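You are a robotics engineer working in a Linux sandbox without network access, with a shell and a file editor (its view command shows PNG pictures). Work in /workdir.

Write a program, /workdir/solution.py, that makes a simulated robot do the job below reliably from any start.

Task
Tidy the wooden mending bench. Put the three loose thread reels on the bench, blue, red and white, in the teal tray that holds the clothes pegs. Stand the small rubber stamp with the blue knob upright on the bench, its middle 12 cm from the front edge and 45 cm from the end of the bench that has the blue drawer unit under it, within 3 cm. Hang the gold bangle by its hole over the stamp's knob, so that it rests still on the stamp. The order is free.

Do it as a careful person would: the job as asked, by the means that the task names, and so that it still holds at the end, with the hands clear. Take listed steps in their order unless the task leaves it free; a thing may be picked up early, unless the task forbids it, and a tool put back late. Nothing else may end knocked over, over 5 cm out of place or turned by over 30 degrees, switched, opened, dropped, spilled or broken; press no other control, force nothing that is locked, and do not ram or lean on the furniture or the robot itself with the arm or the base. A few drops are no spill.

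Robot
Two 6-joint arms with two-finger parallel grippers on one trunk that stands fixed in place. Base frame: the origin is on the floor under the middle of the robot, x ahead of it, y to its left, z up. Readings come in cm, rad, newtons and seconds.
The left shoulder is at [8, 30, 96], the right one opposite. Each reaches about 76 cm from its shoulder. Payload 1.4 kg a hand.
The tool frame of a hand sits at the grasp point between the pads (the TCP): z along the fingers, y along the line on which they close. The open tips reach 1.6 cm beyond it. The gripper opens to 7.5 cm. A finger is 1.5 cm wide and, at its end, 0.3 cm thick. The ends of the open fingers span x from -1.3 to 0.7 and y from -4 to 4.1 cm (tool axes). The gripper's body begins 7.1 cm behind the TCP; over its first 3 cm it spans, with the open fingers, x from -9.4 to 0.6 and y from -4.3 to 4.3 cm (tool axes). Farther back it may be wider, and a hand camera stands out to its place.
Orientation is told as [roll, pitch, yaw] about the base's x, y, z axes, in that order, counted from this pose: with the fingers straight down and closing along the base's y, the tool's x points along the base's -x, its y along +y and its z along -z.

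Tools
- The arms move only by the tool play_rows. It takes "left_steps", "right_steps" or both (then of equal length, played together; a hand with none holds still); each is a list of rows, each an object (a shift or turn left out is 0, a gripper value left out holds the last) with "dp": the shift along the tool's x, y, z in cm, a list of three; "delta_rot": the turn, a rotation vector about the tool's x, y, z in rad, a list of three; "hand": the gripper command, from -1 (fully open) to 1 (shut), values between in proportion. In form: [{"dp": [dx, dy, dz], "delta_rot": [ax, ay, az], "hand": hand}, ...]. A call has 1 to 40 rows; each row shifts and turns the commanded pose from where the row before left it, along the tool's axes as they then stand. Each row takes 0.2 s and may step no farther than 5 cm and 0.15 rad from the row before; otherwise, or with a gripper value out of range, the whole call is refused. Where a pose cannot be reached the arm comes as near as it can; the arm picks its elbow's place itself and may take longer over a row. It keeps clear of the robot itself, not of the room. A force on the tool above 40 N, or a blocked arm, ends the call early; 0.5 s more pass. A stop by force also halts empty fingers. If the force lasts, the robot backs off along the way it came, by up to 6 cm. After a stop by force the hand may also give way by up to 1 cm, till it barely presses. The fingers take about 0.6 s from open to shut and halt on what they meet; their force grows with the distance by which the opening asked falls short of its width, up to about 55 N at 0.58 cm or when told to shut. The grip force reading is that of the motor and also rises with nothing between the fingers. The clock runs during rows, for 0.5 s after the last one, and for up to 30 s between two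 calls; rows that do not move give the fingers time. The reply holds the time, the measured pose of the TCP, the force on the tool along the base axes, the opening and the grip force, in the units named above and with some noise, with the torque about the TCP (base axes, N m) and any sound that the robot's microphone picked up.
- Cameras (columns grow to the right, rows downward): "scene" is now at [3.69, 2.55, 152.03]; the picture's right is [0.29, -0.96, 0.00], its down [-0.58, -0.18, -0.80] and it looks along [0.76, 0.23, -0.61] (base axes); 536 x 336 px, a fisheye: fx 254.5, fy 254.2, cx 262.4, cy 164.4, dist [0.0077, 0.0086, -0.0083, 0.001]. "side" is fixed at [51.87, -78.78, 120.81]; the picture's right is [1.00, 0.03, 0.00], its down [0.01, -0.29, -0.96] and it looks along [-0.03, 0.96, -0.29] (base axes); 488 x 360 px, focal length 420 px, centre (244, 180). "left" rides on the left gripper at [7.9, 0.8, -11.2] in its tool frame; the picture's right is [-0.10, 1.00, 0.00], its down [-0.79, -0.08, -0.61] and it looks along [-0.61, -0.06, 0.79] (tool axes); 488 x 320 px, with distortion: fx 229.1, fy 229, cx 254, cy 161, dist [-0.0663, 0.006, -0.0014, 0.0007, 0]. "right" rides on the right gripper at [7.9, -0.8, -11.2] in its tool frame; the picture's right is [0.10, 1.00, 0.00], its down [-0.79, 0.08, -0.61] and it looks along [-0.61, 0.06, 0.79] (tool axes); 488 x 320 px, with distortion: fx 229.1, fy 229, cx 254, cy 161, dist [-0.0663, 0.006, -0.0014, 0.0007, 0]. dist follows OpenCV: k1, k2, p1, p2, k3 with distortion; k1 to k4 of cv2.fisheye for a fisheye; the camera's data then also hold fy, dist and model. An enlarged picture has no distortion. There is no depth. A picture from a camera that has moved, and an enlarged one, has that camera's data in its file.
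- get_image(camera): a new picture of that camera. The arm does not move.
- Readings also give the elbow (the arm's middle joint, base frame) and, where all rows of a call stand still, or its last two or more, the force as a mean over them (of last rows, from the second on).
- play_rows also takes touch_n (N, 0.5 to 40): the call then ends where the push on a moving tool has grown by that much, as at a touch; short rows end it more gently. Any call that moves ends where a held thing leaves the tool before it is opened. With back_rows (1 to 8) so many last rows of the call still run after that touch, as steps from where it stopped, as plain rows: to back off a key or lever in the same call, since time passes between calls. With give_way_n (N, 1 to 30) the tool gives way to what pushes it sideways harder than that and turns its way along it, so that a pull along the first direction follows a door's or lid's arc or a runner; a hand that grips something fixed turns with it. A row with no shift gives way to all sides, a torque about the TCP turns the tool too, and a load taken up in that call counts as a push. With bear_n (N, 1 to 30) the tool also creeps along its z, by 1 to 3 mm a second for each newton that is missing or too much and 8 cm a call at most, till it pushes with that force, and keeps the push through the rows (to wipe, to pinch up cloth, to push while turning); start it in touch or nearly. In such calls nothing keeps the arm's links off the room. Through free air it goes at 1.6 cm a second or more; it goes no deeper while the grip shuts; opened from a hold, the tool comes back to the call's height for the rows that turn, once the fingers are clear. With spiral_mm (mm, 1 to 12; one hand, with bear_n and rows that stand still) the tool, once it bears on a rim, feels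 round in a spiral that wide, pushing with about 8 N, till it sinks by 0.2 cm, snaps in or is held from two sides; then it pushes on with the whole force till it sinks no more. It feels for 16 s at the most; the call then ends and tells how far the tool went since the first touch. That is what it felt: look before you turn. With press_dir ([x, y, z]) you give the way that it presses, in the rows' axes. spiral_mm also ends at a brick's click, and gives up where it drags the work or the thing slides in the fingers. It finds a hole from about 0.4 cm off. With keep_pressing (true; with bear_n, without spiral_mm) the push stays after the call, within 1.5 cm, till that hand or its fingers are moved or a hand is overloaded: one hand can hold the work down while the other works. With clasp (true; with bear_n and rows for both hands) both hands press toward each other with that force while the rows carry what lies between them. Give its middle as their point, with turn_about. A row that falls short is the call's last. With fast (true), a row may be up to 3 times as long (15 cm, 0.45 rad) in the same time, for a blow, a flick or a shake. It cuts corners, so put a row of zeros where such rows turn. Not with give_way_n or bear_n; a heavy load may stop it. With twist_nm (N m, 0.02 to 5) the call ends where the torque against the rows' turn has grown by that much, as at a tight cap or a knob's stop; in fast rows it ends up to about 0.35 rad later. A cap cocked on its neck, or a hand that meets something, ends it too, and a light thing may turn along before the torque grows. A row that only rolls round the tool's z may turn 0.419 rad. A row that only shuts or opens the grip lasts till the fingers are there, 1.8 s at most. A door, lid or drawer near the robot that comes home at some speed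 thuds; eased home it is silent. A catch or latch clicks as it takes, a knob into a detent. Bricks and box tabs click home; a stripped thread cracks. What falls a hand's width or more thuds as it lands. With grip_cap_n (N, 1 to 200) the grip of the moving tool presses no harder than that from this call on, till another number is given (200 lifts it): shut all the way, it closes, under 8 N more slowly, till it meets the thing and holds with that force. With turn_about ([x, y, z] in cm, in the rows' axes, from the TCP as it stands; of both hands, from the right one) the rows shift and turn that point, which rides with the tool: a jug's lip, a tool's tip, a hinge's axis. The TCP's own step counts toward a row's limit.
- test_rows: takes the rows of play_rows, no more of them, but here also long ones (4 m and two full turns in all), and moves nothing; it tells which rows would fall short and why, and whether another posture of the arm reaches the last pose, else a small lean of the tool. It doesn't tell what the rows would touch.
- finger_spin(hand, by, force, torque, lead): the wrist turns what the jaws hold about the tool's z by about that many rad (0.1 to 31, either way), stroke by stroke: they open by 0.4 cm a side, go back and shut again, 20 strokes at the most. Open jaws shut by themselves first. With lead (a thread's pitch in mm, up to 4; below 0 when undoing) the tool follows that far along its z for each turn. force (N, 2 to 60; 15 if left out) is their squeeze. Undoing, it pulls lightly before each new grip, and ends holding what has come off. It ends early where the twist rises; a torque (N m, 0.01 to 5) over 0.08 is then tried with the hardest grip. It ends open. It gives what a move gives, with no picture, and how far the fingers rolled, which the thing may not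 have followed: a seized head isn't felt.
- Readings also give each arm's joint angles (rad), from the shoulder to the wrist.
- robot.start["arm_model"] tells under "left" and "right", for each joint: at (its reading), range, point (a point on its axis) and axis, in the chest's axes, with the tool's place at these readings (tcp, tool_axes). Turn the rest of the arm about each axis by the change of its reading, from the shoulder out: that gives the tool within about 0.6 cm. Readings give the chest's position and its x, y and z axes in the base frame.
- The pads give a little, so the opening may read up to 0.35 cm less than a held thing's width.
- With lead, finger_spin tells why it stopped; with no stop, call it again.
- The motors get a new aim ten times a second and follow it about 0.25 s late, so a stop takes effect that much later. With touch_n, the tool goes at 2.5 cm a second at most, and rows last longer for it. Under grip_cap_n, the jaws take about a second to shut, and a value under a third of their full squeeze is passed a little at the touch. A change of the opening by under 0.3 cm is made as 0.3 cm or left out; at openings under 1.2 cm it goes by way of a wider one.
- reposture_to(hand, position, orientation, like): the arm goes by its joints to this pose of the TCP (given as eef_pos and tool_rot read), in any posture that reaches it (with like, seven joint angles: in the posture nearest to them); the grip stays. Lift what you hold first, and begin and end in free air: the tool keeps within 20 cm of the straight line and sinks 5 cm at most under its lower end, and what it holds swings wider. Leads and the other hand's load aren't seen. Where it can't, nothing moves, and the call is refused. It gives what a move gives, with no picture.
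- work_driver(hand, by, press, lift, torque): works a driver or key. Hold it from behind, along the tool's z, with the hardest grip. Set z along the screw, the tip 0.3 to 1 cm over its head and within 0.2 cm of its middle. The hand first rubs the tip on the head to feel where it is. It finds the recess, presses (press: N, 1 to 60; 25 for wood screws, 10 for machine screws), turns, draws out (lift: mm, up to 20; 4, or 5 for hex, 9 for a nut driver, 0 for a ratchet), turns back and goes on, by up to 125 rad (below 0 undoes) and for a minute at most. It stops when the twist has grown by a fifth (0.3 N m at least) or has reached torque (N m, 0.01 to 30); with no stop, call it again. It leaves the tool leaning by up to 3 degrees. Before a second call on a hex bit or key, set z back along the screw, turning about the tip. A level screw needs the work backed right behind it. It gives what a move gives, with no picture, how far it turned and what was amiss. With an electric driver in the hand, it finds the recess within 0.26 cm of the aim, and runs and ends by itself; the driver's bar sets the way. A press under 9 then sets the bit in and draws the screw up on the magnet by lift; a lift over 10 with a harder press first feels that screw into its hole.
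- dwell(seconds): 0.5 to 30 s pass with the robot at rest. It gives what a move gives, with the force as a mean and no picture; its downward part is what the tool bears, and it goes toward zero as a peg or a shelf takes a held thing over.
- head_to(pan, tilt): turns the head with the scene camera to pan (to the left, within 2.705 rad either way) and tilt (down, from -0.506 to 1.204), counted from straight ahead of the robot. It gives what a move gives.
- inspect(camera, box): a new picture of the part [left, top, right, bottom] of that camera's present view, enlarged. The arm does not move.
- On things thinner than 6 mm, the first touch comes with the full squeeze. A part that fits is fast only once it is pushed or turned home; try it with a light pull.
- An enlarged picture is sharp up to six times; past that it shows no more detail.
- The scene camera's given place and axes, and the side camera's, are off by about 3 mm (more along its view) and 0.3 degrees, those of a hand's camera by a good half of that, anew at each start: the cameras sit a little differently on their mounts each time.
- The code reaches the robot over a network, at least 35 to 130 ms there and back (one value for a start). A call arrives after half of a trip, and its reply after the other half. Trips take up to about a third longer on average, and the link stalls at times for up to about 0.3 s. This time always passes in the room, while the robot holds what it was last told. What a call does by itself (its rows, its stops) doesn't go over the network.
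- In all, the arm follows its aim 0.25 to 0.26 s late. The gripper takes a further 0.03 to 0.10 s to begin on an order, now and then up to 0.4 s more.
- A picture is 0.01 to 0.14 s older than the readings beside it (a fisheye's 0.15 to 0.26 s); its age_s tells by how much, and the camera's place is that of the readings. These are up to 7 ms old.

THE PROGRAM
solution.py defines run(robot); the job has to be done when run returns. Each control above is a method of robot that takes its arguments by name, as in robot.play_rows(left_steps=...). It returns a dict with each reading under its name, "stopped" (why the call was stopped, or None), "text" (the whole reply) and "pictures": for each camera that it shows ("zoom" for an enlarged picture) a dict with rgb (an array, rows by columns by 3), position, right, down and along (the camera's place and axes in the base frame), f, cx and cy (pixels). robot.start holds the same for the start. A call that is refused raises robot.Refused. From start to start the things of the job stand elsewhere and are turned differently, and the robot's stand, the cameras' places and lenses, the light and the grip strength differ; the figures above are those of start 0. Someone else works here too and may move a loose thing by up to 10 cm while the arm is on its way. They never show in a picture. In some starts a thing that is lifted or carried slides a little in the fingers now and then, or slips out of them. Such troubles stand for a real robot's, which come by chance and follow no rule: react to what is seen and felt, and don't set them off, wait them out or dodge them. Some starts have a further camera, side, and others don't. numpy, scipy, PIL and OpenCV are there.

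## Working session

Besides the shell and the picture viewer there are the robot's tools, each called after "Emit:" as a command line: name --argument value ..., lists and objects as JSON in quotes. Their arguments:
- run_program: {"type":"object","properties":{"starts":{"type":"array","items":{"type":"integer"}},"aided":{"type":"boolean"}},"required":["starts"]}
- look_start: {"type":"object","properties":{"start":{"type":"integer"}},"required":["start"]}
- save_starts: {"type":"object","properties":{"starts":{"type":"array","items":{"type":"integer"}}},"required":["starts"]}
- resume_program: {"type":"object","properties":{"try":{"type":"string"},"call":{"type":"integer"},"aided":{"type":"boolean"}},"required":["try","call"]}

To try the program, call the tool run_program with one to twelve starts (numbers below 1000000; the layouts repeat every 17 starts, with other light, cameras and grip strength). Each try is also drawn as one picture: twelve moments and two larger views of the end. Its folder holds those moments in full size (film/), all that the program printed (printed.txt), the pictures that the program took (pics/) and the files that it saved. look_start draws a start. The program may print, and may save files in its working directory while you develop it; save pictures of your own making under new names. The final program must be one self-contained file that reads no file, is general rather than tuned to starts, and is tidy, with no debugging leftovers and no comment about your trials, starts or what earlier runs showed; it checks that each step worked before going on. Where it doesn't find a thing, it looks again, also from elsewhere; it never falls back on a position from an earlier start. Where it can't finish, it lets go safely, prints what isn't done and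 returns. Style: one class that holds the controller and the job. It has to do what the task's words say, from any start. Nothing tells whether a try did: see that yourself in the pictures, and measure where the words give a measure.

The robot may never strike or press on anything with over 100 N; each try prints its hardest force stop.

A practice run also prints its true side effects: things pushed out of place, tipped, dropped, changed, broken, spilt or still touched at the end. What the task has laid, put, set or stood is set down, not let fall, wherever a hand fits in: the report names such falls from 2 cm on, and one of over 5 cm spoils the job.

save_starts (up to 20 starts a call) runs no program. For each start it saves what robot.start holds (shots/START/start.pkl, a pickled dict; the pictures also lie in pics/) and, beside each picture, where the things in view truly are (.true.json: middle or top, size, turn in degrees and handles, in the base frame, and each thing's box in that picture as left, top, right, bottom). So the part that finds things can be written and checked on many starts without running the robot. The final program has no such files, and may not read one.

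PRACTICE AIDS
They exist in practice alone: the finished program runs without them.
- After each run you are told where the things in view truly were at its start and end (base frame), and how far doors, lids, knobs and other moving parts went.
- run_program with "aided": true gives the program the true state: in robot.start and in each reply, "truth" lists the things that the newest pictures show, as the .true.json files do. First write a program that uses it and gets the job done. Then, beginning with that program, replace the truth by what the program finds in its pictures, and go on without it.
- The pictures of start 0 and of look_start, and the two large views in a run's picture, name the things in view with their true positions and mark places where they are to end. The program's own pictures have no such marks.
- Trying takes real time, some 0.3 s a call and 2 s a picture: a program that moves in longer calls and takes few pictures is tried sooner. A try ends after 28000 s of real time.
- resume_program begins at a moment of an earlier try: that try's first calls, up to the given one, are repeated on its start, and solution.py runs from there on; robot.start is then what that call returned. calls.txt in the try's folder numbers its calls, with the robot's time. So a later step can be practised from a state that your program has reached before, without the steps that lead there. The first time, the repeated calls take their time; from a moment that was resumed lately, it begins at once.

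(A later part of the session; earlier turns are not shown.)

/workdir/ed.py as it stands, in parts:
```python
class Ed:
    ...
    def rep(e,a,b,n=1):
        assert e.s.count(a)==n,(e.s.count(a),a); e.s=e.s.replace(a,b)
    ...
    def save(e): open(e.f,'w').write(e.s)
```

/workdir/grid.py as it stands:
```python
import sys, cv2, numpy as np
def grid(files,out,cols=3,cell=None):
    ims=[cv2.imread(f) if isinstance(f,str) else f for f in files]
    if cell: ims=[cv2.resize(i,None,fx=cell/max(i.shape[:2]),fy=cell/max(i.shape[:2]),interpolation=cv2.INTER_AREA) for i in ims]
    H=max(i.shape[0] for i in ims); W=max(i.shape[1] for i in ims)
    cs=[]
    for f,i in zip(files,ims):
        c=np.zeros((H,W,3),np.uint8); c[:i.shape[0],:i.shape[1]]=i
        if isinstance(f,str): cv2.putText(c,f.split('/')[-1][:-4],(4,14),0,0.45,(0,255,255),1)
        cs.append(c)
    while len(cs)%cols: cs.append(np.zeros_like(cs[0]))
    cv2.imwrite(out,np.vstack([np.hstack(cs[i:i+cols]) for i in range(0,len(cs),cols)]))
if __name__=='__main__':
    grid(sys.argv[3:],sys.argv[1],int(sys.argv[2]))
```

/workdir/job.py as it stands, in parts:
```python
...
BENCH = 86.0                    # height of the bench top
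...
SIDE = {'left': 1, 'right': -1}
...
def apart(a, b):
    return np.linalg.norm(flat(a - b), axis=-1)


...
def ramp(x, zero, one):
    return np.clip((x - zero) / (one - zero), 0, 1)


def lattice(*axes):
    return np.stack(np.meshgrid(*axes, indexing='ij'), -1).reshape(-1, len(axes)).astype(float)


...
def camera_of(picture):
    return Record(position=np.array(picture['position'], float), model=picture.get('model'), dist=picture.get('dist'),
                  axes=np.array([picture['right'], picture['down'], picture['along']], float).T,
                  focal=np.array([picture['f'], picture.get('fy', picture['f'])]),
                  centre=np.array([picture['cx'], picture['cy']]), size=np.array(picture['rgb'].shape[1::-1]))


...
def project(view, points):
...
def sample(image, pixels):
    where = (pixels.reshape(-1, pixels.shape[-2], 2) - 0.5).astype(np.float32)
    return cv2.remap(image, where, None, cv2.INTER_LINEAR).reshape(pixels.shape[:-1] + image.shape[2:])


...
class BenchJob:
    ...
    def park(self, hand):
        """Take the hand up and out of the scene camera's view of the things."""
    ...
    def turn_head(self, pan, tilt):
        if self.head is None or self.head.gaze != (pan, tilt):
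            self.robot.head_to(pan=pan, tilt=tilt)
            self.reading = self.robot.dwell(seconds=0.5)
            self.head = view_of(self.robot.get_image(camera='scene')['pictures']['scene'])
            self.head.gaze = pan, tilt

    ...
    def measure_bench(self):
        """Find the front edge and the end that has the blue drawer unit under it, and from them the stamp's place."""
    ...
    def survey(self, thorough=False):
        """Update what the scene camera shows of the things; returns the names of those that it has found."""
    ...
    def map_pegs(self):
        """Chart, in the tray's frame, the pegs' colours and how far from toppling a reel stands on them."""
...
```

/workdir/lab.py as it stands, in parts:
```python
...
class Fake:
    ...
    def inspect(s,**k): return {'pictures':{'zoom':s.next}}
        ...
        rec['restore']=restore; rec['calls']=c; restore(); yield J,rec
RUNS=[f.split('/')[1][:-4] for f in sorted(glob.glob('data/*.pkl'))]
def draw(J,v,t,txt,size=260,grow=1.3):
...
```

```bash
cd /workdir && python3 -c "
print([ (s,s%17) for s in range(5000,5024)])
import cv2,numpy as np
for n in ('000','006','009','012','015'):
    a=cv2.imread(f'/workdir/runs/013_start37/pics/{n}_scene.png'); print(n,a.mean((0,1)),(a[...,2]>250).mean())
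"; ls runs/012_start22/pics | head -20; python3 - <<'EOF'
import cv2,glob,numpy as np,pickle
for run in ('012_start22','012_start29','013_start39'):
    st,c=pickle.load(open(f'/workdir/runs/{run}/calls.pkl','rb'))
    print(run)
    k=0
    for n,kw,r in c:
        for cam,p in r.get('pictures',{}).items():
            a=p['rgb'].reshape(-1,3).astype(float); w=a[(a[:,0]>a[:,2]+25)&(a[:,0]>110)]
            if k<22: print('  ',n,kw.get('camera'),kw.get('box'),'mean',a.mean().round(),'wood',np.median(w,0),'clip',(a[:,0]>250).mean().round(2))
            k+=1
EOF
```

```text
[(5000, 2), (5001, 3), (5002, 4), (5003, 5), (5004, 6), (5005, 7), (5006, 8), (5007, 9), (5008, 10), (5009, 11), (5010, 12), (5011, 13), (5012, 14), (5013, 15), (5014, 16), (5015, 0), (5016, 1), (5017, 2), (5018, 3), (5019, 4), (5020, 5), (5021, 6), (5022, 7), (5023, 8)]
000 [205.75459755 220.59105144 224.43238051] 0.6345837775408671
006 [195.38709355 209.67128087 212.58168977] 0.5693796641791045
009 [205.5174518  220.49274276 224.03712464] 0.6550561922530206
012 [193.1591429  207.85425551 211.8031883 ] 0.5631663113006397
015 [197.24619092 210.92158627 213.71054327] 0.5768034825870647
000_left.json
000_left.png
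000_right.json
000_right.png
000_scene.json
000_scene.png
000_side.json
000_side.png
006_scene.json
006_scene.png
007_zoom.json
007_zoom.png
008_zoom.json
008_zoom.png
009_zoom.json
009_zoom.png
013_zoom.json
013_zoom.png
014_zoom.json
014_zoom.png
012_start22
   get_image scene None mean 127.0 wood [169. 147. 109.] clip 0.0
   inspect scene [84, 133, 352, 228] mean 142.0 wood [181. 160. 122.] clip 0.0
   inspect scene [130, 123, 400, 213] mean 138.0 wood [184. 159. 116.] clip 0.0
   inspect scene [288, 124, 378, 214] mean 138.0 wood [201. 170. 119.] clip 0.0
   inspect scene [130, 123, 400, 213] mean 135.0 wood [184. 159. 117.] clip 0.0
   inspect right [202, 51, 292, 171] mean 116.0 wood [175. 151. 111.] clip 0.0
   inspect right [207, 26, 297, 154] mean 109.0 wood [166. 144. 106.] clip 0.0
   inspect right [207, 63, 297, 193] mean 98.0 wood [172. 147. 109.] clip 0.0
   inspect right [203, 66, 293, 207] mean 102.0 wood [179. 153. 113.] clip 0.0
   inspect scene [130, 123, 400, 213] mean 138.0 wood [182. 157. 116.] clip 0.0
   inspect right [203, 66, 293, 207] mean 99.0 wood [195. 168. 121.] clip 0.0
   inspect right [143, 0, 437, 162] mean 101.0 wood [195. 170. 110.] clip 0.0
   inspect right [203, 67, 293, 208] mean 97.0 wood [191. 165. 119.] clip 0.0
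   inspect right [138, 0, 435, 163] mean 95.0 wood [183. 159. 104.] clip 0.0
   inspect right [203, 65, 293, 206] mean 103.0 wood [208. 179. 112.] clip 0.0
   inspect right [129, 0, 456, 151] mean 104.0 wood [185. 158. 116.] clip 0.0
   inspect scene [130, 123, 400, 213] mean 140.0 wood [169. 147. 111.] clip 0.0
   inspect right [204, 45, 294, 151] mean 170.0 wood [223. 202. 146.] clip 0.0
   inspect right [211, 24, 301, 155] mean 137.0 wood [198. 177. 128.] clip 0.0
   inspect right [210, 46, 300, 178] mean 133.0 wood [202. 176. 129.] clip 0.0
   inspect right [202, 64, 292, 206] mean 119.0 wood [189. 163. 120.] clip 0.0
   inspect scene [130, 123, 400, 213] mean 138.0 wood [182. 158. 117.] clip 0.0
012_start29
   get_image scene None mean 131.0 wood [170. 152. 117.] clip 0.0
   inspect scene [96, 134, 370, 229] mean 155.0 wood [195. 176. 137.] clip 0.0
   inspect scene [144, 125, 415, 215] mean 150.0 wood [199. 176. 132.] clip 0.0
   inspect scene [302, 125, 392, 215] mean 151.0 wood [215. 191. 137.] clip 0.0
   inspect scene [144, 125, 415, 215] mean 146.0 wood [177. 158. 122.] clip 0.03
   inspect right [204, 55, 294, 172] mean 185.0 wood [246. 227. 170.] clip 0.25
   inspect right [208, 23, 298, 151] mean 166.0 wood [225. 203. 150.] clip 0.0
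   inspect right [206, 62, 296, 191] mean 143.0 wood [203. 177. 134.] clip 0.0
   inspect right [204, 64, 294, 206] mean 134.0 wood [200. 175. 130.] clip 0.0
   inspect scene [144, 125, 415, 215] mean 150.0 wood [196. 174. 133.] clip 0.0
   inspect right [205, 64, 295, 206] mean 119.0 wood [202. 176. 130.] clip 0.0
   inspect right [98, 0, 488, 189] mean 128.0 wood [207. 172. 127.] clip 0.0
   inspect right [205, 65, 295, 207] mean 125.0 wood [210. 183. 136.] clip 0.0
   inspect right [82, 0, 488, 200] mean 111.0 wood [180. 152. 113.] clip 0.0
   inspect right [205, 65, 295, 207] mean 100.0 wood [202. 180. 126.] clip 0.0
   inspect right [24, 0, 488, 187] mean 113.0 wood [189. 152. 104.] clip 0.0
   inspect scene [144, 125, 415, 215] mean 150.0 wood [186. 166. 128.] clip 0.03
   inspect right [203, 64, 293, 167] mean 170.0 wood [232. 212. 158.] clip 0.01
   inspect right [206, 25, 296, 152] mean 174.0 wood [245. 221. 163.] clip 0.3
   inspect right [207, 56, 297, 186] mean 130.0 wood [202. 181. 133.] clip 0.0
   inspect right [204, 69, 294, 210] mean 129.0 wood [207. 184. 136.] clip 0.0
   inspect scene [144, 125, 415, 215] mean 152.0 wood [195. 175. 134.] clip 0.01
013_start39
   get_image scene None mean 131.0 wood [171. 147. 110.] clip 0.01
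   inspect scene [84, 132, 352, 227] mean 156.0 wood [198. 174. 134.] clip 0.0
   inspect scene [130, 123, 400, 213] mean 151.0 wood [202. 173. 128.] clip 0.0
   inspect scene [288, 124, 378, 214] mean 151.0 wood [218. 188. 132.] clip 0.0
   inspect scene [130, 123, 400, 213] mean 147.0 wood [201. 173. 129.] clip 0.0
   inspect right [202, 51, 292, 171] mean 115.0 wood [176. 149. 111.] clip 0.0
   inspect right [207, 27, 297, 155] mean 125.0 wood [189. 159. 119.] clip 0.0
   inspect right [206, 55, 296, 186] mean 109.0 wood [181. 154. 115.] clip 0.0
   inspect right [204, 70, 294, 212] mean 107.0 wood [186. 159. 117.] clip 0.0
   inspect scene [130, 123, 400, 213] mean 152.0 wood [197. 170. 128.] clip 0.01
   inspect right [206, 71, 296, 212] mean 116.0 wood [204. 179. 130.] clip 0.0
   inspect right [0, 0, 488, 320] mean 131.0 wood [206. 179. 130.] clip 0.0
   inspect right [206, 71, 296, 212] mean 125.0 wood [219. 193. 140.] clip 0.0
   inspect right [0, 0, 488, 320] mean 128.0 wood [200. 174. 127.] clip 0.0
   inspect right [206, 71, 296, 212] mean 94.0 wood [201. 175. 128.] clip 0.0
   inspect right [0, 0, 488, 320] mean 117.0 wood [202. 175. 129.] clip 0.0
   inspect scene [130, 123, 400, 213] mean 152.0 wood [204. 176. 129.] clip 0.0
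   inspect scene [130, 123, 400, 213] mean 143.0 wood [174. 149. 114.] clip 0.02
   inspect right [208, 44, 298, 150] mean 185.0 wood [234. 214. 161.] clip 0.0
   inspect right [212, 20, 302, 152] mean 159.0 wood [220. 199. 148.] clip 0.0
   inspect right [207, 58, 297, 186] mean 138.0 wood [206. 179. 132.] clip 0.0
   inspect right [204, 57, 294, 200] mean 138.0 wood [205. 179. 133.] clip 0.0
```

```bash
cd /workdir && cat > w3.py <<'EOF'
import pickle,sys,glob,numpy as np,cv2,job,os
from job import *
np.set_printoptions(precision=2,suppress=True,linewidth=200)
seen=set(); res=[]
def rows():
    for f in sorted(glob.glob('shots/*/start.pkl')):
        yield f.split('/')[1],pickle.load(open(f,'rb'))
    for f in sorted(glob.glob('runs/01[1-9]*/calls.pkl')):
        st,c=pickle.load(open(f,'rb')); yield f.split('/')[1].split('start')[1],(st if 'pictures' in st else None)
for name,st in rows():
    if not st or name in seen: continue
    seen.add(name)
    res.append((name,[st['pictures'][cam]['rgb'].mean() if cam in st['pictures'] else 0 for cam in ('scene','left','right','side')],[(st['pictures'][cam]['rgb'][...,0]>250).mean() if cam in st['pictures'] else 0 for cam in ('scene','left','right','side')]))
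for i,cam in enumerate(('scene','left','right','side')):
    r=sorted(res,key=lambda r:r[1][i])
    print(cam,len(r),' '.join(f'{n}:{m[i]:.0f}/{c[i]:.2f}' for n,m,c in r[:4]+r[len(r)//2:len(r)//2+1]+r[-9:]))
EOF
python3 w3.py
```

```text
scene 64 31:101/0.00 0:112/0.00 5012:119/0.00 5007:120/0.00 20007:137/0.00 13:145/0.00 5008:145/0.03 999999:149/0.00 5004:149/0.03 5013:149/0.02 5003:151/0.03 1006:151/0.02 36:166/0.11 37:217/0.63
left 64 5:115/0.00 39:119/0.00 5020:128/0.00 6:130/0.00 15:145/0.00 13:160/0.18 2:161/0.00 19:163/0.19 202:163/0.20 21:163/0.04 10:164/0.23 505:164/0.16 5017:170/0.24 17:173/0.32
right 64 5013:96/0.00 14:116/0.00 5005:117/0.00 3:118/0.00 13:133/0.00 0:146/0.05 26:148/0.15 300008:150/0.11 8:155/0.19 20007:158/0.16 27:159/0.16 10:165/0.26 1006:166/0.26 5010:170/0.29
side 64 25:104/0.00 9:119/0.00 5:124/0.00 17:126/0.00 39:151/0.02 38:162/0.12 20007:162/0.08 10:162/0.07 21:163/0.17 7:166/0.11 15:166/0.12 2:174/0.34 1006:183/0.42 5013:191/0.48
```

```bash
cd /workdir && cp job.py solution.py && cat >> solution.py <<'EOF'

def run(robot):
    import pickle
    J=BenchJob(robot); out=[]
    for hand in SIDE: J.park(hand)
    for pan,tilt in ((0,0.9),(0,0.55),(0.6,0.6),(-0.5,0.6),(0,1.2)):
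        robot.head_to(pan=pan,tilt=tilt); r=robot.dwell(seconds=1.5)
        p=robot.get_image(camera='scene')['pictures']['scene']; cam=camera_of(p); zs=[]
        for pts in (lattice([28,70],[-35,58],[86]),lattice([36,56],[-8,14],[86]),lattice([30,60],[35,58],[86])):
            px=project(cam,pts); lo=np.clip(px.min(0),0,cam.size-30); hi=np.clip(px.max(0),lo+30,cam.size)
            zs.append(robot.inspect(camera='scene',box=[int(x) for x in (*lo,*hi)])['pictures']['zoom'])
        out.append((pan,tilt,p,zs,r)); print(pan,tilt,p['rgb'].mean(),[(z['rgb'][...,2]>250).mean().round(2) for z in zs])
    pickle.dump(out,open('out.pkl','wb'))
EOF
```

```text
(no output)
```

Emit:
run_program --starts '[37]' --aided true

```text
start 37: the program ran to its end; ended at 26 s after 32 calls; force stops 0; side effects: none; picture: runs/015_start37/film.png
truly, at the start (base frame, cm): thread reel middle [40.8, -15.0, 88.0], turned -91.0 degrees; teal peg tray top [50.0, -22.0, 86.4], turned -90.0 degrees; thread reel middle [49.3, 1.0, 88.0], turned -61.0 degrees; thread reel middle [47.9, -4.6, 88.0], turned 177.0 degrees; self-inking stamp middle [59.6, 2.5, 89.8], turned 142.0 degrees; mending bench top [58.0, -28.0, 86.0], turned -180.0 degrees; bangle middle [53.3, 16.7, 86.5], turned -122.0 degrees; denim pocket middle [51.7, 31.7, 86.1], its own corners [[59.1, 39.0, 86.1], [45.4, 39.4, 86.1], [44.6, 24.7, 86.1], [58.4, 24.3, 86.1]], 100% lying open; peg jaw middle [46.1, -26.8, 86.9], turned to -0.0 degrees (shut 0.0, open 20.0); clothes peg middle [47.1, -26.5, 86.9], turned -90.0 degrees; peg jaw middle [49.6, -26.8, 86.9], turned to -0.0 degrees (shut 0.0, open 20.0); peg jaw middle [46.1, -17.8, 86.9], turned to -0.0 degrees (shut 0.0, open 20.0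); soap end middle [49.0, -38.0, 86.5], turned -150.0 degrees; clothes peg middle [50.6, -26.5, 86.9], turned -90.0 degrees; clothes peg middle [47.1, -17.5, 86.9], turned -90.0 degrees; peg tray middle [50.0, -22.0, 88.0], turned -90.0 degrees
truly, at the end (base frame, cm): thread reel middle [40.8, -15.0, 88.0], turned -91.0 degrees; teal peg tray top [50.0, -22.0, 86.4], turned -90.0 degrees; thread reel middle [49.3, 1.0, 88.0], turned -61.0 degrees; thread reel middle [47.9, -4.6, 88.0], turned 177.0 degrees; self-inking stamp middle [59.6, 2.5, 89.8], turned 142.0 degrees; mending bench top [58.0, -28.0, 86.0], turned -180.0 degrees; bangle middle [53.3, 16.7, 86.5], turned -122.0 degrees; soap end middle [49.0, -44.0, 86.5], turned -90.0 degrees; soap end middle [49.0, -38.0, 86.5], turned -150.0 degrees; peg jaw middle [46.1, -26.8, 86.9], turned to -0.0 degrees (shut 0.0, open 20.0); clothes peg middle [47.1, -26.5, 86.9], turned -90.0 degrees; denim pocket middle [51.7, 31.7, 86.1], its own corners [[59.1, 39.0, 86.1], [45.4, 39.4, 86.1], [44.6, 24.7, 86.1], [58.4, 24.3, 86.1]], 100% lying open; peg jaw middle [49.6, -26.8, 86.9], turned to -0.0 degrees (shut 0.0, open 20.0); soap end middle [55.0, -44.0, 86.5], turned -120.0 degrees; clothes peg middle [50.6, -26.5, 86.9], turned -90.0 degrees; soap end middle [55.0, -38.0, 86.5], turned -180.0 degrees
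truly, parts that move: peg jaw turns from 0 (shut) to 20 (open) degrees: -0 at the start, -0 to -0 on the way, -0 at the end; peg jaw turns from 0 (shut) to 20 (open) degrees: -0 at the start, -0 to -0 on the way, -0 at the end; peg jaw turns from 0 (shut) to 20 (open) degrees: -0 at the start, -0 to -0 on the way, -0 at the end; peg jaw turns from 0 (shut) to 20 (open) degrees: -0 at the start, -0 to -0 on the way, -0 at the end; peg jaw turns from 0 (shut) to 20 (open) degrees: -0 at the start, -0 to -0 on the way, -0 at the end
0 0.9 205.86887363776356 [np.float64(0.45), np.float64(0.29), np.float64(0.4)]
0 0.55 215.130713619403 [np.float64(0.25), np.float64(0.13), np.float64(0.31)]
0.6 0.6 220.06910388533524 [np.float64(0.21), np.float64(0.09), np.float64(0.32)]
-0.5 0.6 219.32735874200426 [np.float64(0.3), np.float64(0.11), np.float64(0.27)]
0 1.2 189.52780554074863 [np.float64(0.29), np.float64(0.11), np.float64(0.47)]
```

Emit:
save_starts --starts '[6001,6002,6003,6004,6005,6006,6007,6008,6009,6010,6011,6013,6014,6015,6016,6018,6019,6020,6021,6022]'

```text
shots/6001: start.pkl, pics/000_scene.true.json, pics/000_right.true.json, pics/000_left.true.json, pics/000_side.true.json
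shots/6002: start.pkl, pics/000_scene.true.json, pics/000_right.true.json, pics/000_left.true.json, pics/000_side.true.json
shots/6003: start.pkl, pics/000_scene.true.json, pics/000_right.true.json, pics/000_left.true.json, pics/000_side.true.json
shots/6004: start.pkl, pics/000_scene.true.json, pics/000_right.true.json, pics/000_left.true.json, pics/000_side.true.json
shots/6005: start.pkl, pics/000_scene.true.json, pics/000_right.true.json, pics/000_left.true.json, pics/000_side.true.json
shots/6006: start.pkl, pics/000_scene.true.json, pics/000_right.true.json, pics/000_left.true.json, pics/000_side.true.json
shots/6007: start.pkl, pics/000_scene.true.json, pics/000_right.true.json, pics/000_left.true.json, pics/000_side.true.json
shots/6008: start.pkl, pics/000_scene.true.json, pics/000_right.true.json, pics/000_left.true.json, pics/000_side.true.json
shots/6009: start.pkl, pics/000_scene.true.json, pics/000_right.true.json, pics/000_left.true.json, pics/000_side.true.json
shots/6010: start.pkl, pics/000_scene.true.json, pics/000_right.true.json, pics/000_left.true.json, pics/000_side.true.json
shots/6011: start.pkl, pics/000_scene.true.json, pics/000_right.true.json, pics/000_left.true.json, pics/000_side.true.json
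shots/6013: start.pkl, pics/000_scene.true.json, pics/000_right.true.json, pics/000_left.true.json, pics/000_side.true.json
shots/6014: start.pkl, pics/000_scene.true.json, pics/000_right.true.json, pics/000_left.true.json, pics/000_side.true.json
shots/6015: start.pkl, pics/000_scene.true.json, pics/000_right.true.json, pics/000_left.true.json, pics/000_side.true.json
shots/6016: start.pkl, pics/000_scene.true.json, pics/000_right.true.json, pics/000_left.true.json, pics/000_side.true.json
shots/6018: start.pkl, pics/000_scene.true.json, pics/000_right.true.json, pics/000_left.true.json, pics/000_side.true.json
shots/6019: start.pkl, pics/000_scene.true.json, pics/000_right.true.json, pics/000_left.true.json, pics/000_side.true.json
shots/6020: start.pkl, pics/000_scene.true.json, pics/000_right.true.json, pics/000_left.true.json, pics/000_side.true.json
shots/6021: start.pkl, pics/000_scene.true.json, pics/000_right.true.json, pics/000_left.true.json, pics/000_side.true.json
shots/6022: start.pkl, pics/000_scene.true.json, pics/000_right.true.json, pics/000_left.true.json, pics/000_side.true.json
```

```bash
cd /workdir && python3 w3.py && python3 - <<'EOF'
import pickle,cv2,numpy as np
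o=pickle.load(open('/workdir/runs/015_start37/out.pkl','rb'))
rows=[]
for k in (0,2,4):
    pan,tilt,p,zs,r=o[k]
    ims=[cv2.resize(z['rgb'][...,::-1],None,fx=300/z['rgb'].shape[0],fy=300/z['rgb'].shape[0],interpolation=cv2.INTER_AREA) for z in zs]
    im=np.hstack(ims); rows.append(cv2.copyMakeBorder(im,0,0,0,max(0,1500-im.shape[1]),0)[:,:1500])
cv2.imwrite('/workdir/v/a.png',np.vstack(rows))
EOF
```

```text
scene 84 31:101/0.00 0:112/0.00 5012:119/0.00 6004:119/0.00 10:137/0.00 999999:149/0.00 5004:149/0.03 5013:149/0.02 5003:151/0.03 1006:151/0.02 6020:155/0.03 6009:160/0.05 36:166/0.11 37:217/0.63
left 84 5:115/0.00 39:119/0.00 5020:128/0.00 6021:129/0.00 34:147/0.04 21:163/0.04 10:164/0.23 505:164/0.16 6016:164/0.22 6001:166/0.26 6018:167/0.29 5017:170/0.24 6020:173/0.34 17:173/0.32
right 84 5013:96/0.00 14:116/0.00 6021:117/0.00 5005:117/0.00 999999:137/0.00 8:155/0.19 6022:156/0.20 6014:157/0.15 20007:158/0.16 27:159/0.16 6009:162/0.21 10:165/0.26 1006:166/0.26 5010:170/0.29
side 84 25:104/0.00 9:119/0.00 5:124/0.00 17:126/0.00 5011:151/0.02 21:163/0.17 6006:165/0.25 6021:166/0.06 7:166/0.11 15:166/0.12 6005:168/0.25 2:174/0.34 1006:183/0.42 5013:191/0.48
```

View /workdir/v/a.png

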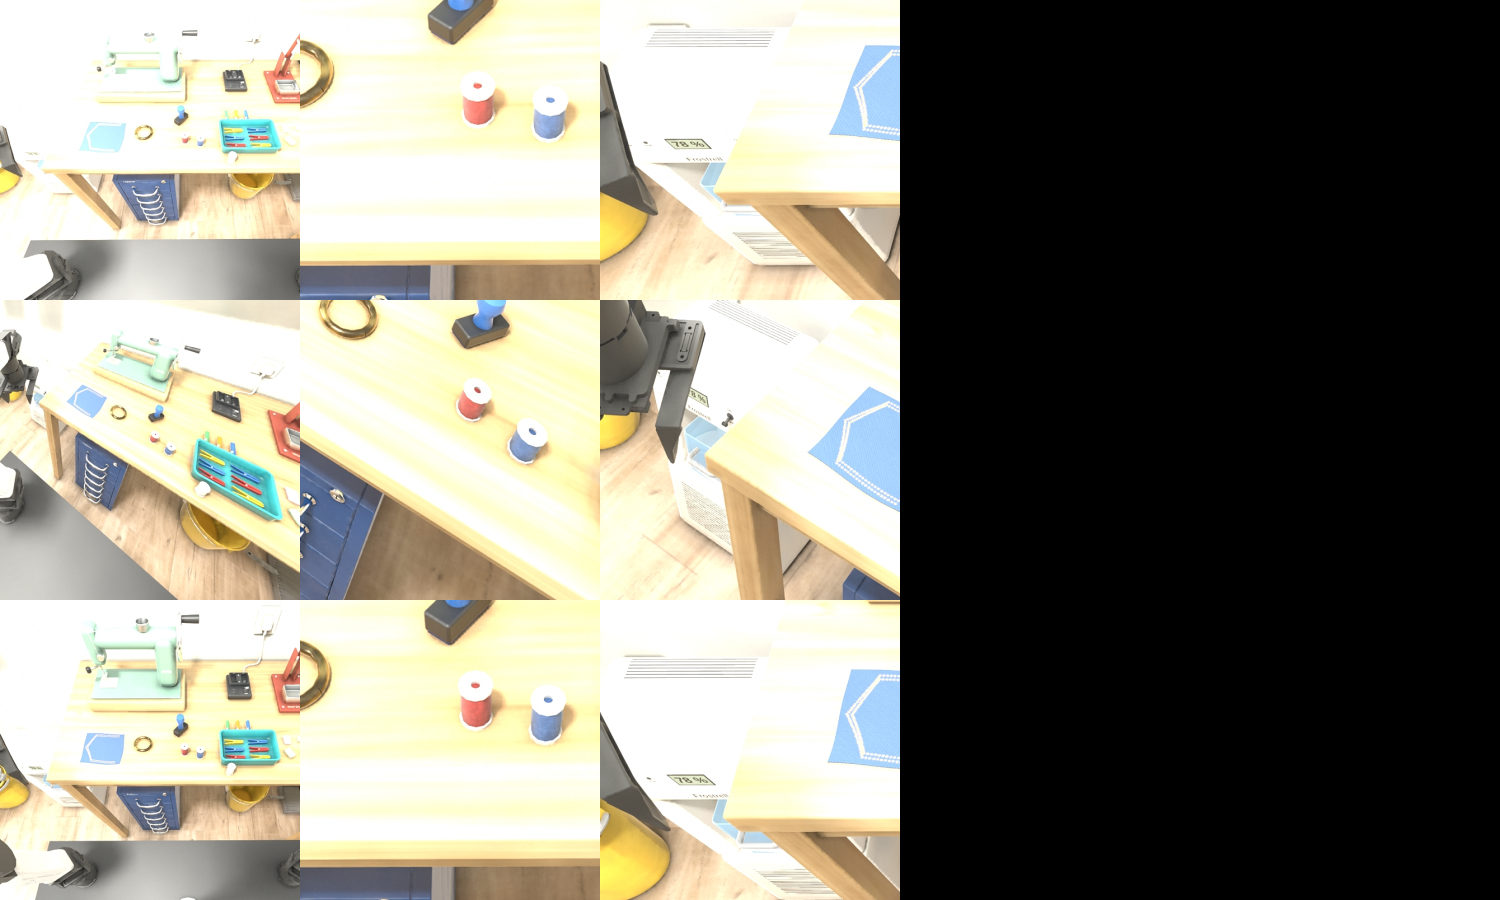

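```bash
cd /workdir && cat ed.py && cat > w4.py <<'EOF'
# first survey on recorded pictures under a changed exposure
import pickle,sys,glob,os,numpy as np,cv2,importlib
job=importlib.import_module(os.environ.get('M','job'))
np.set_printoptions(precision=1,suppress=True,linewidth=220)
class Out(BaseException): pass
def expose(p,g):
    a=p['rgb'].astype(np.float32)*g
    return {**p,'rgb':np.clip(a,0,255).astype(np.uint8)}
class Fake:
    class Refused(Exception): pass
    def __init__(s,st,c,g):
        s.start=st; k=next(i for i,x in enumerate(c) if x[0]=='get_image')
        s.dw=c[k-1][2]; s.head=c[k][2]['pictures']['scene']; s.z=[c[k+i][2]['pictures']['zoom'] for i in (1,2,3)]; s.g=g
    def head_to(s,**k): pass
    def dwell(s,**k): return s.dw
    def get_image(s,**k): return {'pictures':{'scene':expose(s.head,s.g)}}
    def inspect(s,**k): return {'pictures':{'zoom':expose(s.z.pop(0),s.g)}}
def first(run,g):
    st,c=pickle.load(open(f'runs/{run}/calls.pkl','rb'))
    if g>1:   # aim at a given blue level of the bench
        z=Fake(st,c,1).z[2]['rgb'].reshape(-1,3).astype(float); w=z[(z[:,0]>z[:,2]+50)&(z[:,0]>150)&(z[:,1]>z[:,2]+25)]; g=g/np.median(w[:,2])
    J=job.BenchJob(Fake(st,c,g)); J.turn_head(0,.9); J.g=g
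    try: J.measure_bench()
    except job.Setback as e: J.fail=str(e); J.robot.z=J.robot.z[-2:]
    return J
RUNS=[f.split('/')[1] for f in sorted(glob.glob('runs/01[123]*/calls.pkl')) if '37' not in f]
if __name__=='__main__':
    level=float(sys.argv[1]); part=slice(int(sys.argv[2]),None,int(sys.argv[3]))
    ref=pickle.load(open('data/ref.pk','rb')) if os.path.exists('data/ref.pk') else {}
    for run in RUNS[part]:
        J=first(run,level); txt=''
        if level==1 and run not in ref:
            J.survey(True); J.map_pegs(); ref[run]=(J.goal,J.inward,J.things,J.pegs); pickle.dump(ref,open('data/ref.pk','wb')); print(run,len(J.things),flush=True); continue
        goal,inward,things,pegs=ref[run]
        if J.goal is None: txt=J.fail; J.goal,J.inward=goal,inward
        else: txt=f'goal {(J.goal-goal)[:2]}'
        if len(sys.argv)<5:
            J.survey(True)
            for n,t in things.items():
                f=J.things.get(n); txt+=f' | {n[:4]} '+('NONE' if not f else f'{job.apart(f.place,t.place):.1f} {f.score:.2f}')
            if 'tray' in J.things: J.map_pegs(); txt+=f' | pegs {np.abs(J.pegs.margins-pegs.margins).mean():.2f} {2*(J.pegs.colours*pegs.colours).sum()/((J.pegs.colours**2).sum()+(pegs.colours**2).sum()):.2f}'
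        print(run[4:],f'{J.g:.2f}',txt,flush=True)
EOF
sed -i "s#glob.glob('data/\*.pkl')#glob.glob('data/0*.pkl')#" lab.py; time python3 w4.py 1 0 1 | tr '\n' ' '; (python3 w4.py 225 0 4 > o0.txt & python3 w4.py 190 1 4 > o1.txt; wait); cat o0.txt o1.txt
```

```text
class Ed:
    def __init__(e,f='/workdir/job.py'): e.f=f; e.s=open(f).read()
    def rep(e,a,b,n=1):
        assert e.s.count(a)==n,(e.s.count(a),a); e.s=e.s.replace(a,b)
    def cut(e,a,b,new):
        assert e.s.count(a)==1,(e.s.count(a),a); i=e.s.index(a); j=e.s.index(b,i); e.s=e.s[:i]+new+e.s[j:]
    def save(e): open(e.f,'w').write(e.s)
011_start12 6 011_start13 6 011_start14 6 011_start15 6 011_start18 6 011_start19 6 011_start20 6 011_start21 6 012_start22 6 012_start23 6 012_start24 6 012_start25 6 012_start26 6 012_start27 6 012_start29 6 012_start30 6 012_start31 6 012_start32 6 012_start34 6 012_start35 6 013_start36 6 013_start38 6 013_start39 6 start12 1.72 an edge of the bench is not in sight | tray 0.1 0.45 | stam NONE | bang 0.0 0.67 | blue NONE | red  NONE | whit 12.8 0.48 | pegs 0.22 0.87
start18 1.61 the drawer unit is not in sight | tray 0.1 0.43 | stam NONE | bang 0.1 0.65 | blue 0.1 0.40 | red  0.1 0.44 | whit 18.0 0.45 | pegs 0.22 0.85
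start22 1.86 an edge of the bench is not in sight | tray 0.1 0.44 | stam NONE | bang 0.0 0.68 | blue NONE | red  NONE | whit 18.7 0.44 | pegs 0.30 0.85
start26 1.70 the drawer unit is not in sight | tray 0.1 0.46 | stam NONE | bang 0.1 0.66 | blue NONE | red  NONE | whit NONE | pegs 0.24 0.84
start31 2.21 an edge of the bench is not in sight | tray 0.0 0.55 | stam 0.0 0.60 | bang 0.1 0.70 | blue 0.0 0.45 | red  0.0 0.44 | whit NONE | pegs 0.14 0.95
start36 1.49 an edge of the bench is not in sight | tray NONE | stam NONE | bang 0.2 0.66 | blue NONE | red  NONE | whit NONE
start13 1.28 an edge of the bench is not in sight | tray 0.0 0.64 | stam 0.0 0.68 | bang 0.0 0.69 | blue 0.0 0.55 | red  NONE | whit 0.0 0.47 | pegs 0.03 1.00
start19 1.41 an edge of the bench is not in sight | tray 0.2 0.43 | stam 0.1 0.54 | bang 0.0 0.69 | blue 0.1 0.47 | red  0.1 0.48 | whit 0.1 0.48 | pegs 0.13 0.85
start23 1.47 the drawer unit is not in sight | tray 0.1 0.51 | stam NONE | bang 0.5 0.42 | blue NONE | red  NONE | whit 18.3 0.45 | pegs 0.08 0.95
start27 1.30 goal [-0.1 -0.1] | tray 0.0 0.55 | stam 0.0 0.62 | bang 0.0 0.64 | blue 0.0 0.56 | red  0.0 0.48 | whit 0.1 0.45 | pegs 0.04 0.98
start32 1.53 an edge of the bench is not in sight | tray 0.1 0.48 | stam 0.0 0.48 | bang 0.2 0.44 | blue NONE | red  0.0 0.43 | whit 11.3 0.46 | pegs 0.10 0.92
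start38 1.41 an edge of the bench is not in sight | tray 0.3 0.42 | stam 0.0 0.46 | bang 0.1 0.63 | blue 0.2 0.41 | red  NONE | whit NONE | pegs 0.15 0.87
real	1m14.884s
user	1m14.429s
sys	0m0.588s
```

```bash
cd /workdir && python3 - <<'EOF'
from ed import Ed
e=Ed()
e.rep('''def view_of(picture):
    """A picture's camera with maps of how well each pixel fits each colour, judged against the bench's wood."""
    view = camera_of(picture)
    view.rgb = cv2.GaussianBlur(picture['rgb'].astype(np.float32), (0, 0), 0.8)
''','''def unclipped(rgb):
    """Give overexposed wood its tint back, as far as the blue channel still tells it from white."""
    red, green, blue = np.moveaxis(rgb, 2, 0)
    tinted = ramp(blue, 252, 243) * ramp(red - blue, 3, 12)
    green = green + tinted * ramp(green, 244, 251) * np.maximum(blue * np.exp(-WOOD[1]) - green, 0)
    red = red + tinted * ramp(red, 244, 251) * np.maximum(green * np.exp(WOOD[0]) - red, 0)
    return np.dstack([red, green, blue]).astype(np.float32)


def view_of(picture):
    """A picture's camera with maps of how well each pixel fits each colour, judged against the bench's wood."""
    view = camera_of(picture)
    view.rgb = unclipped(cv2.GaussianBlur(picture['rgb'].astype(np.float32), (0, 0), 0.8))
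''')
e.rep("wood = np.array([0.15, -0.28, 5.05])","wood = np.array(WOOD)")
e.rep("FOUND = 0.4 ","WOOD = 0.15, -0.3, 5.05         # its usual tone: the logs of red and of blue over green, and of its brightness\nFOUND = 0.4 ")
e.save()
EOF
cat > w5.py <<'EOF'
import pickle,sys,cv2,numpy as np
from job import *
o=pickle.load(open('/workdir/runs/015_start37/out.pkl','rb'))
rows=[]
for k in (0,2,4):
    pan,tilt,p,zs,r=o[k]; ims=[]
    for z in zs[1:]:
        v=view_of(z); m=np.dstack([v.maps['white'],v.maps['wood'],np.maximum(v.maps['red'],v.maps['gold'])])*255
        for im in (np.clip(v.rgb[...,::-1]*.6,0,255),m): ims.append(cv2.resize(im.astype(np.uint8),(300,300),interpolation=cv2.INTER_AREA))
    rows.append(np.hstack(ims))
z=o[0][3][2]['rgb']; print(z.shape); h=z.shape[0]; w=z[int(.25*h):int(.4*h),int(.05*h):int(.35*h)].reshape(-1,3); print(np.percentile(w,[1,10,50,90],axis=0))
cv2.imwrite('v/a.png',np.vstack(rows))
EOF
python3 w5.py; (python3 w4.py 225 0 4 > o0.txt & python3 w4.py 190 1 4 > o1.txt; wait); cat o0.txt o1.txt
```

```text
(536, 536, 3)
[[ 86.    80.79  71.79]
 [254.   254.   254.  ]
 [255.   255.   255.  ]
 [255.   255.   255.  ]]
start12 1.72 an edge of the bench is not in sight | tray 0.0 0.62 | stam 0.1 0.59 | bang 0.0 0.73 | blue 0.0 0.54 | red  0.0 0.41 | whit 0.1 0.53 | pegs 0.10 0.94
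start18 1.61 an edge of the bench is not in sight | tray 0.1 0.55 | stam 0.0 0.59 | bang 0.0 0.62 | blue 0.0 0.63 | red  0.0 0.55 | whit 0.1 0.51 | pegs 0.14 0.88
start22 1.86 an edge of the bench is not in sight | tray 0.0 0.67 | stam 0.0 0.42 | bang 0.0 0.69 | blue 0.1 0.55 | red  0.0 0.42 | whit 0.1 0.55 | pegs 0.12 0.89
start26 1.70 an edge of the bench is not in sight | tray 0.0 0.62 | stam 0.0 0.54 | bang 0.1 0.65 | blue 0.1 0.58 | red  0.0 0.42 | whit 0.1 0.49 | pegs 0.13 0.93
start31 2.21 an edge of the bench is not in sight | tray 0.0 0.70 | stam 0.0 0.73 | bang 0.1 0.73 | blue 0.1 0.57 | red  0.0 0.60 | whit 0.1 0.58 | pegs 0.03 0.97
start36 1.49 an edge of the bench is not in sight | tray 0.0 0.53 | stam 0.0 0.42 | bang 0.1 0.66 | blue 0.1 0.46 | red  0.1 0.47 | whit 0.0 0.51 | pegs 0.17 0.89
start13 1.28 goal [0.1 0. ] | tray 0.0 0.66 | stam 0.0 0.72 | bang 0.0 0.70 | blue 0.1 0.61 | red  0.0 0.53 | whit 0.2 0.55 | pegs 0.03 0.99
start19 1.41 goal [0. 0.] | tray 0.1 0.55 | stam 0.1 0.60 | bang 0.1 0.68 | blue 0.1 0.59 | red  0.1 0.59 | whit 0.1 0.58 | pegs 0.05 0.98
start23 1.47 goal [ 0.  -0.1] | tray 0.0 0.63 | stam 0.0 0.60 | bang 0.1 0.65 | blue 0.1 0.55 | red  0.1 0.54 | whit NONE | pegs 0.05 0.98
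start27 1.30 goal [0.1 0.1] | tray 0.0 0.64 | stam 0.0 0.67 | bang 0.0 0.59 | blue 0.0 0.57 | red  0.1 0.55 | whit 0.2 0.58 | pegs 0.02 0.99
start32 1.53 goal [-0.  0.] | tray 0.0 0.57 | stam 0.0 0.78 | bang 0.0 0.73 | blue 0.1 0.57 | red  0.1 0.58 | whit 0.2 0.57 | pegs 0.03 0.99
start38 1.41 goal [-0.   0.1] | tray 0.0 0.54 | stam 0.1 0.56 | bang 0.0 0.67 | blue 0.0 0.54 | red  0.0 0.54 | whit 0.1 0.52 | pegs 0.03 0.99
```

View /workdir/v/a.png

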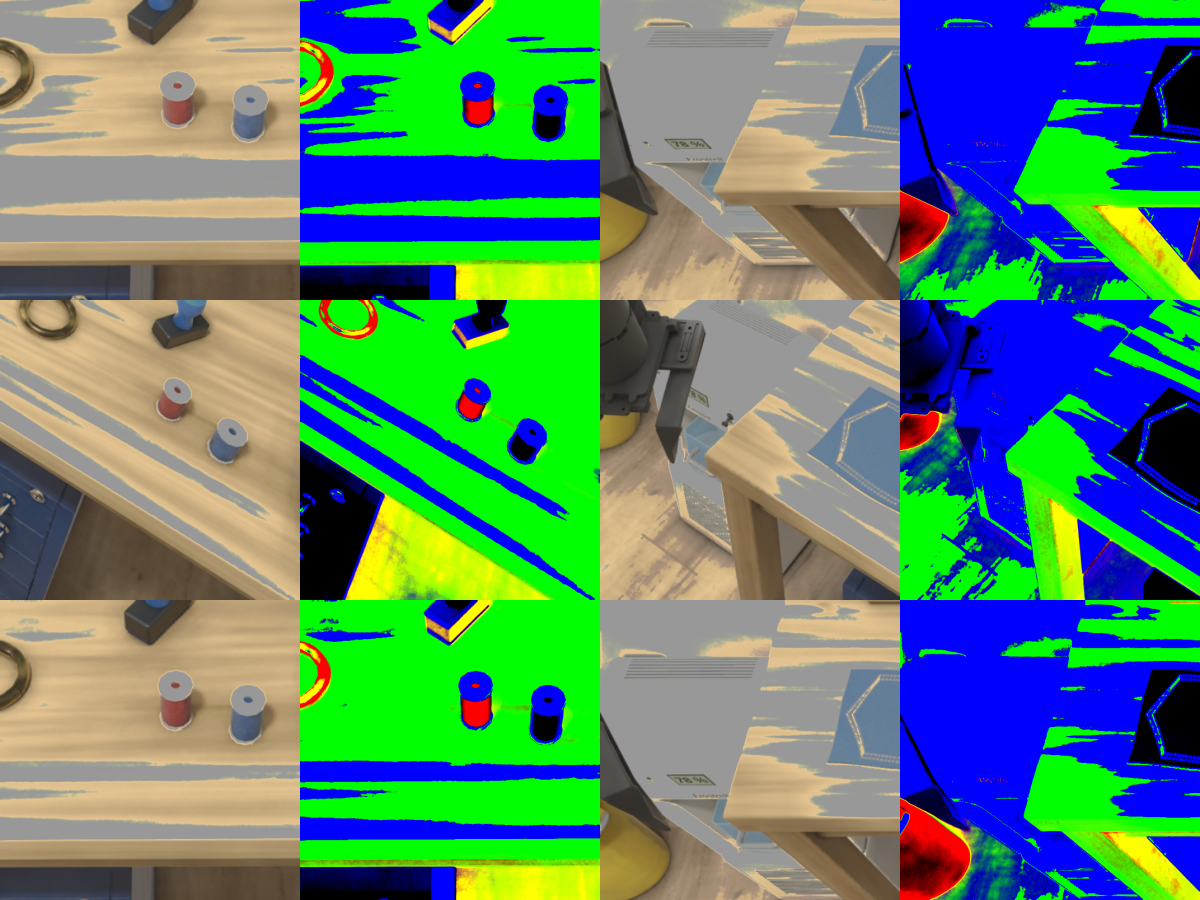

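```bash
cd /workdir && cat > w1.py <<'EOF'
import pickle,sys,glob,numpy as np,cv2,job
from job import *
import w4
o=pickle.load(open('/workdir/runs/015_start37/out.pkl','rb'))
views=[view_of(x[2]) for x in o]+[w4.first(r,225).head for r in ('011_start12','012_start22','012_start31')]
ims=[]
for v in views:
    xs, ys = np.arange(20, 80, 0.5), np.arange(-130, 130, 0.5)
    px = project(v, lattice(xs, ys, [BENCH]).reshape(len(xs), len(ys), 3))
    rgb=np.clip(sample(v.rgb,px)*.7,0,255).astype(np.uint8)[::-1,::-1,::-1]
    wood=(sample(v.maps['wood'],px)>.5)&(sample(v.light,px)>-.45)
    m=np.dstack([sample(v.maps['blue'],px)*255,wood*255,np.clip(sample(v.light,px)*200+200,0,255)]).astype(np.uint8)[::-1,::-1]
    ims.append(np.hstack([rgb,m]))
cv2.imwrite('v/a.png',np.vstack(ims))
EOF
python3 w1.py
```

```text
(no output)
```

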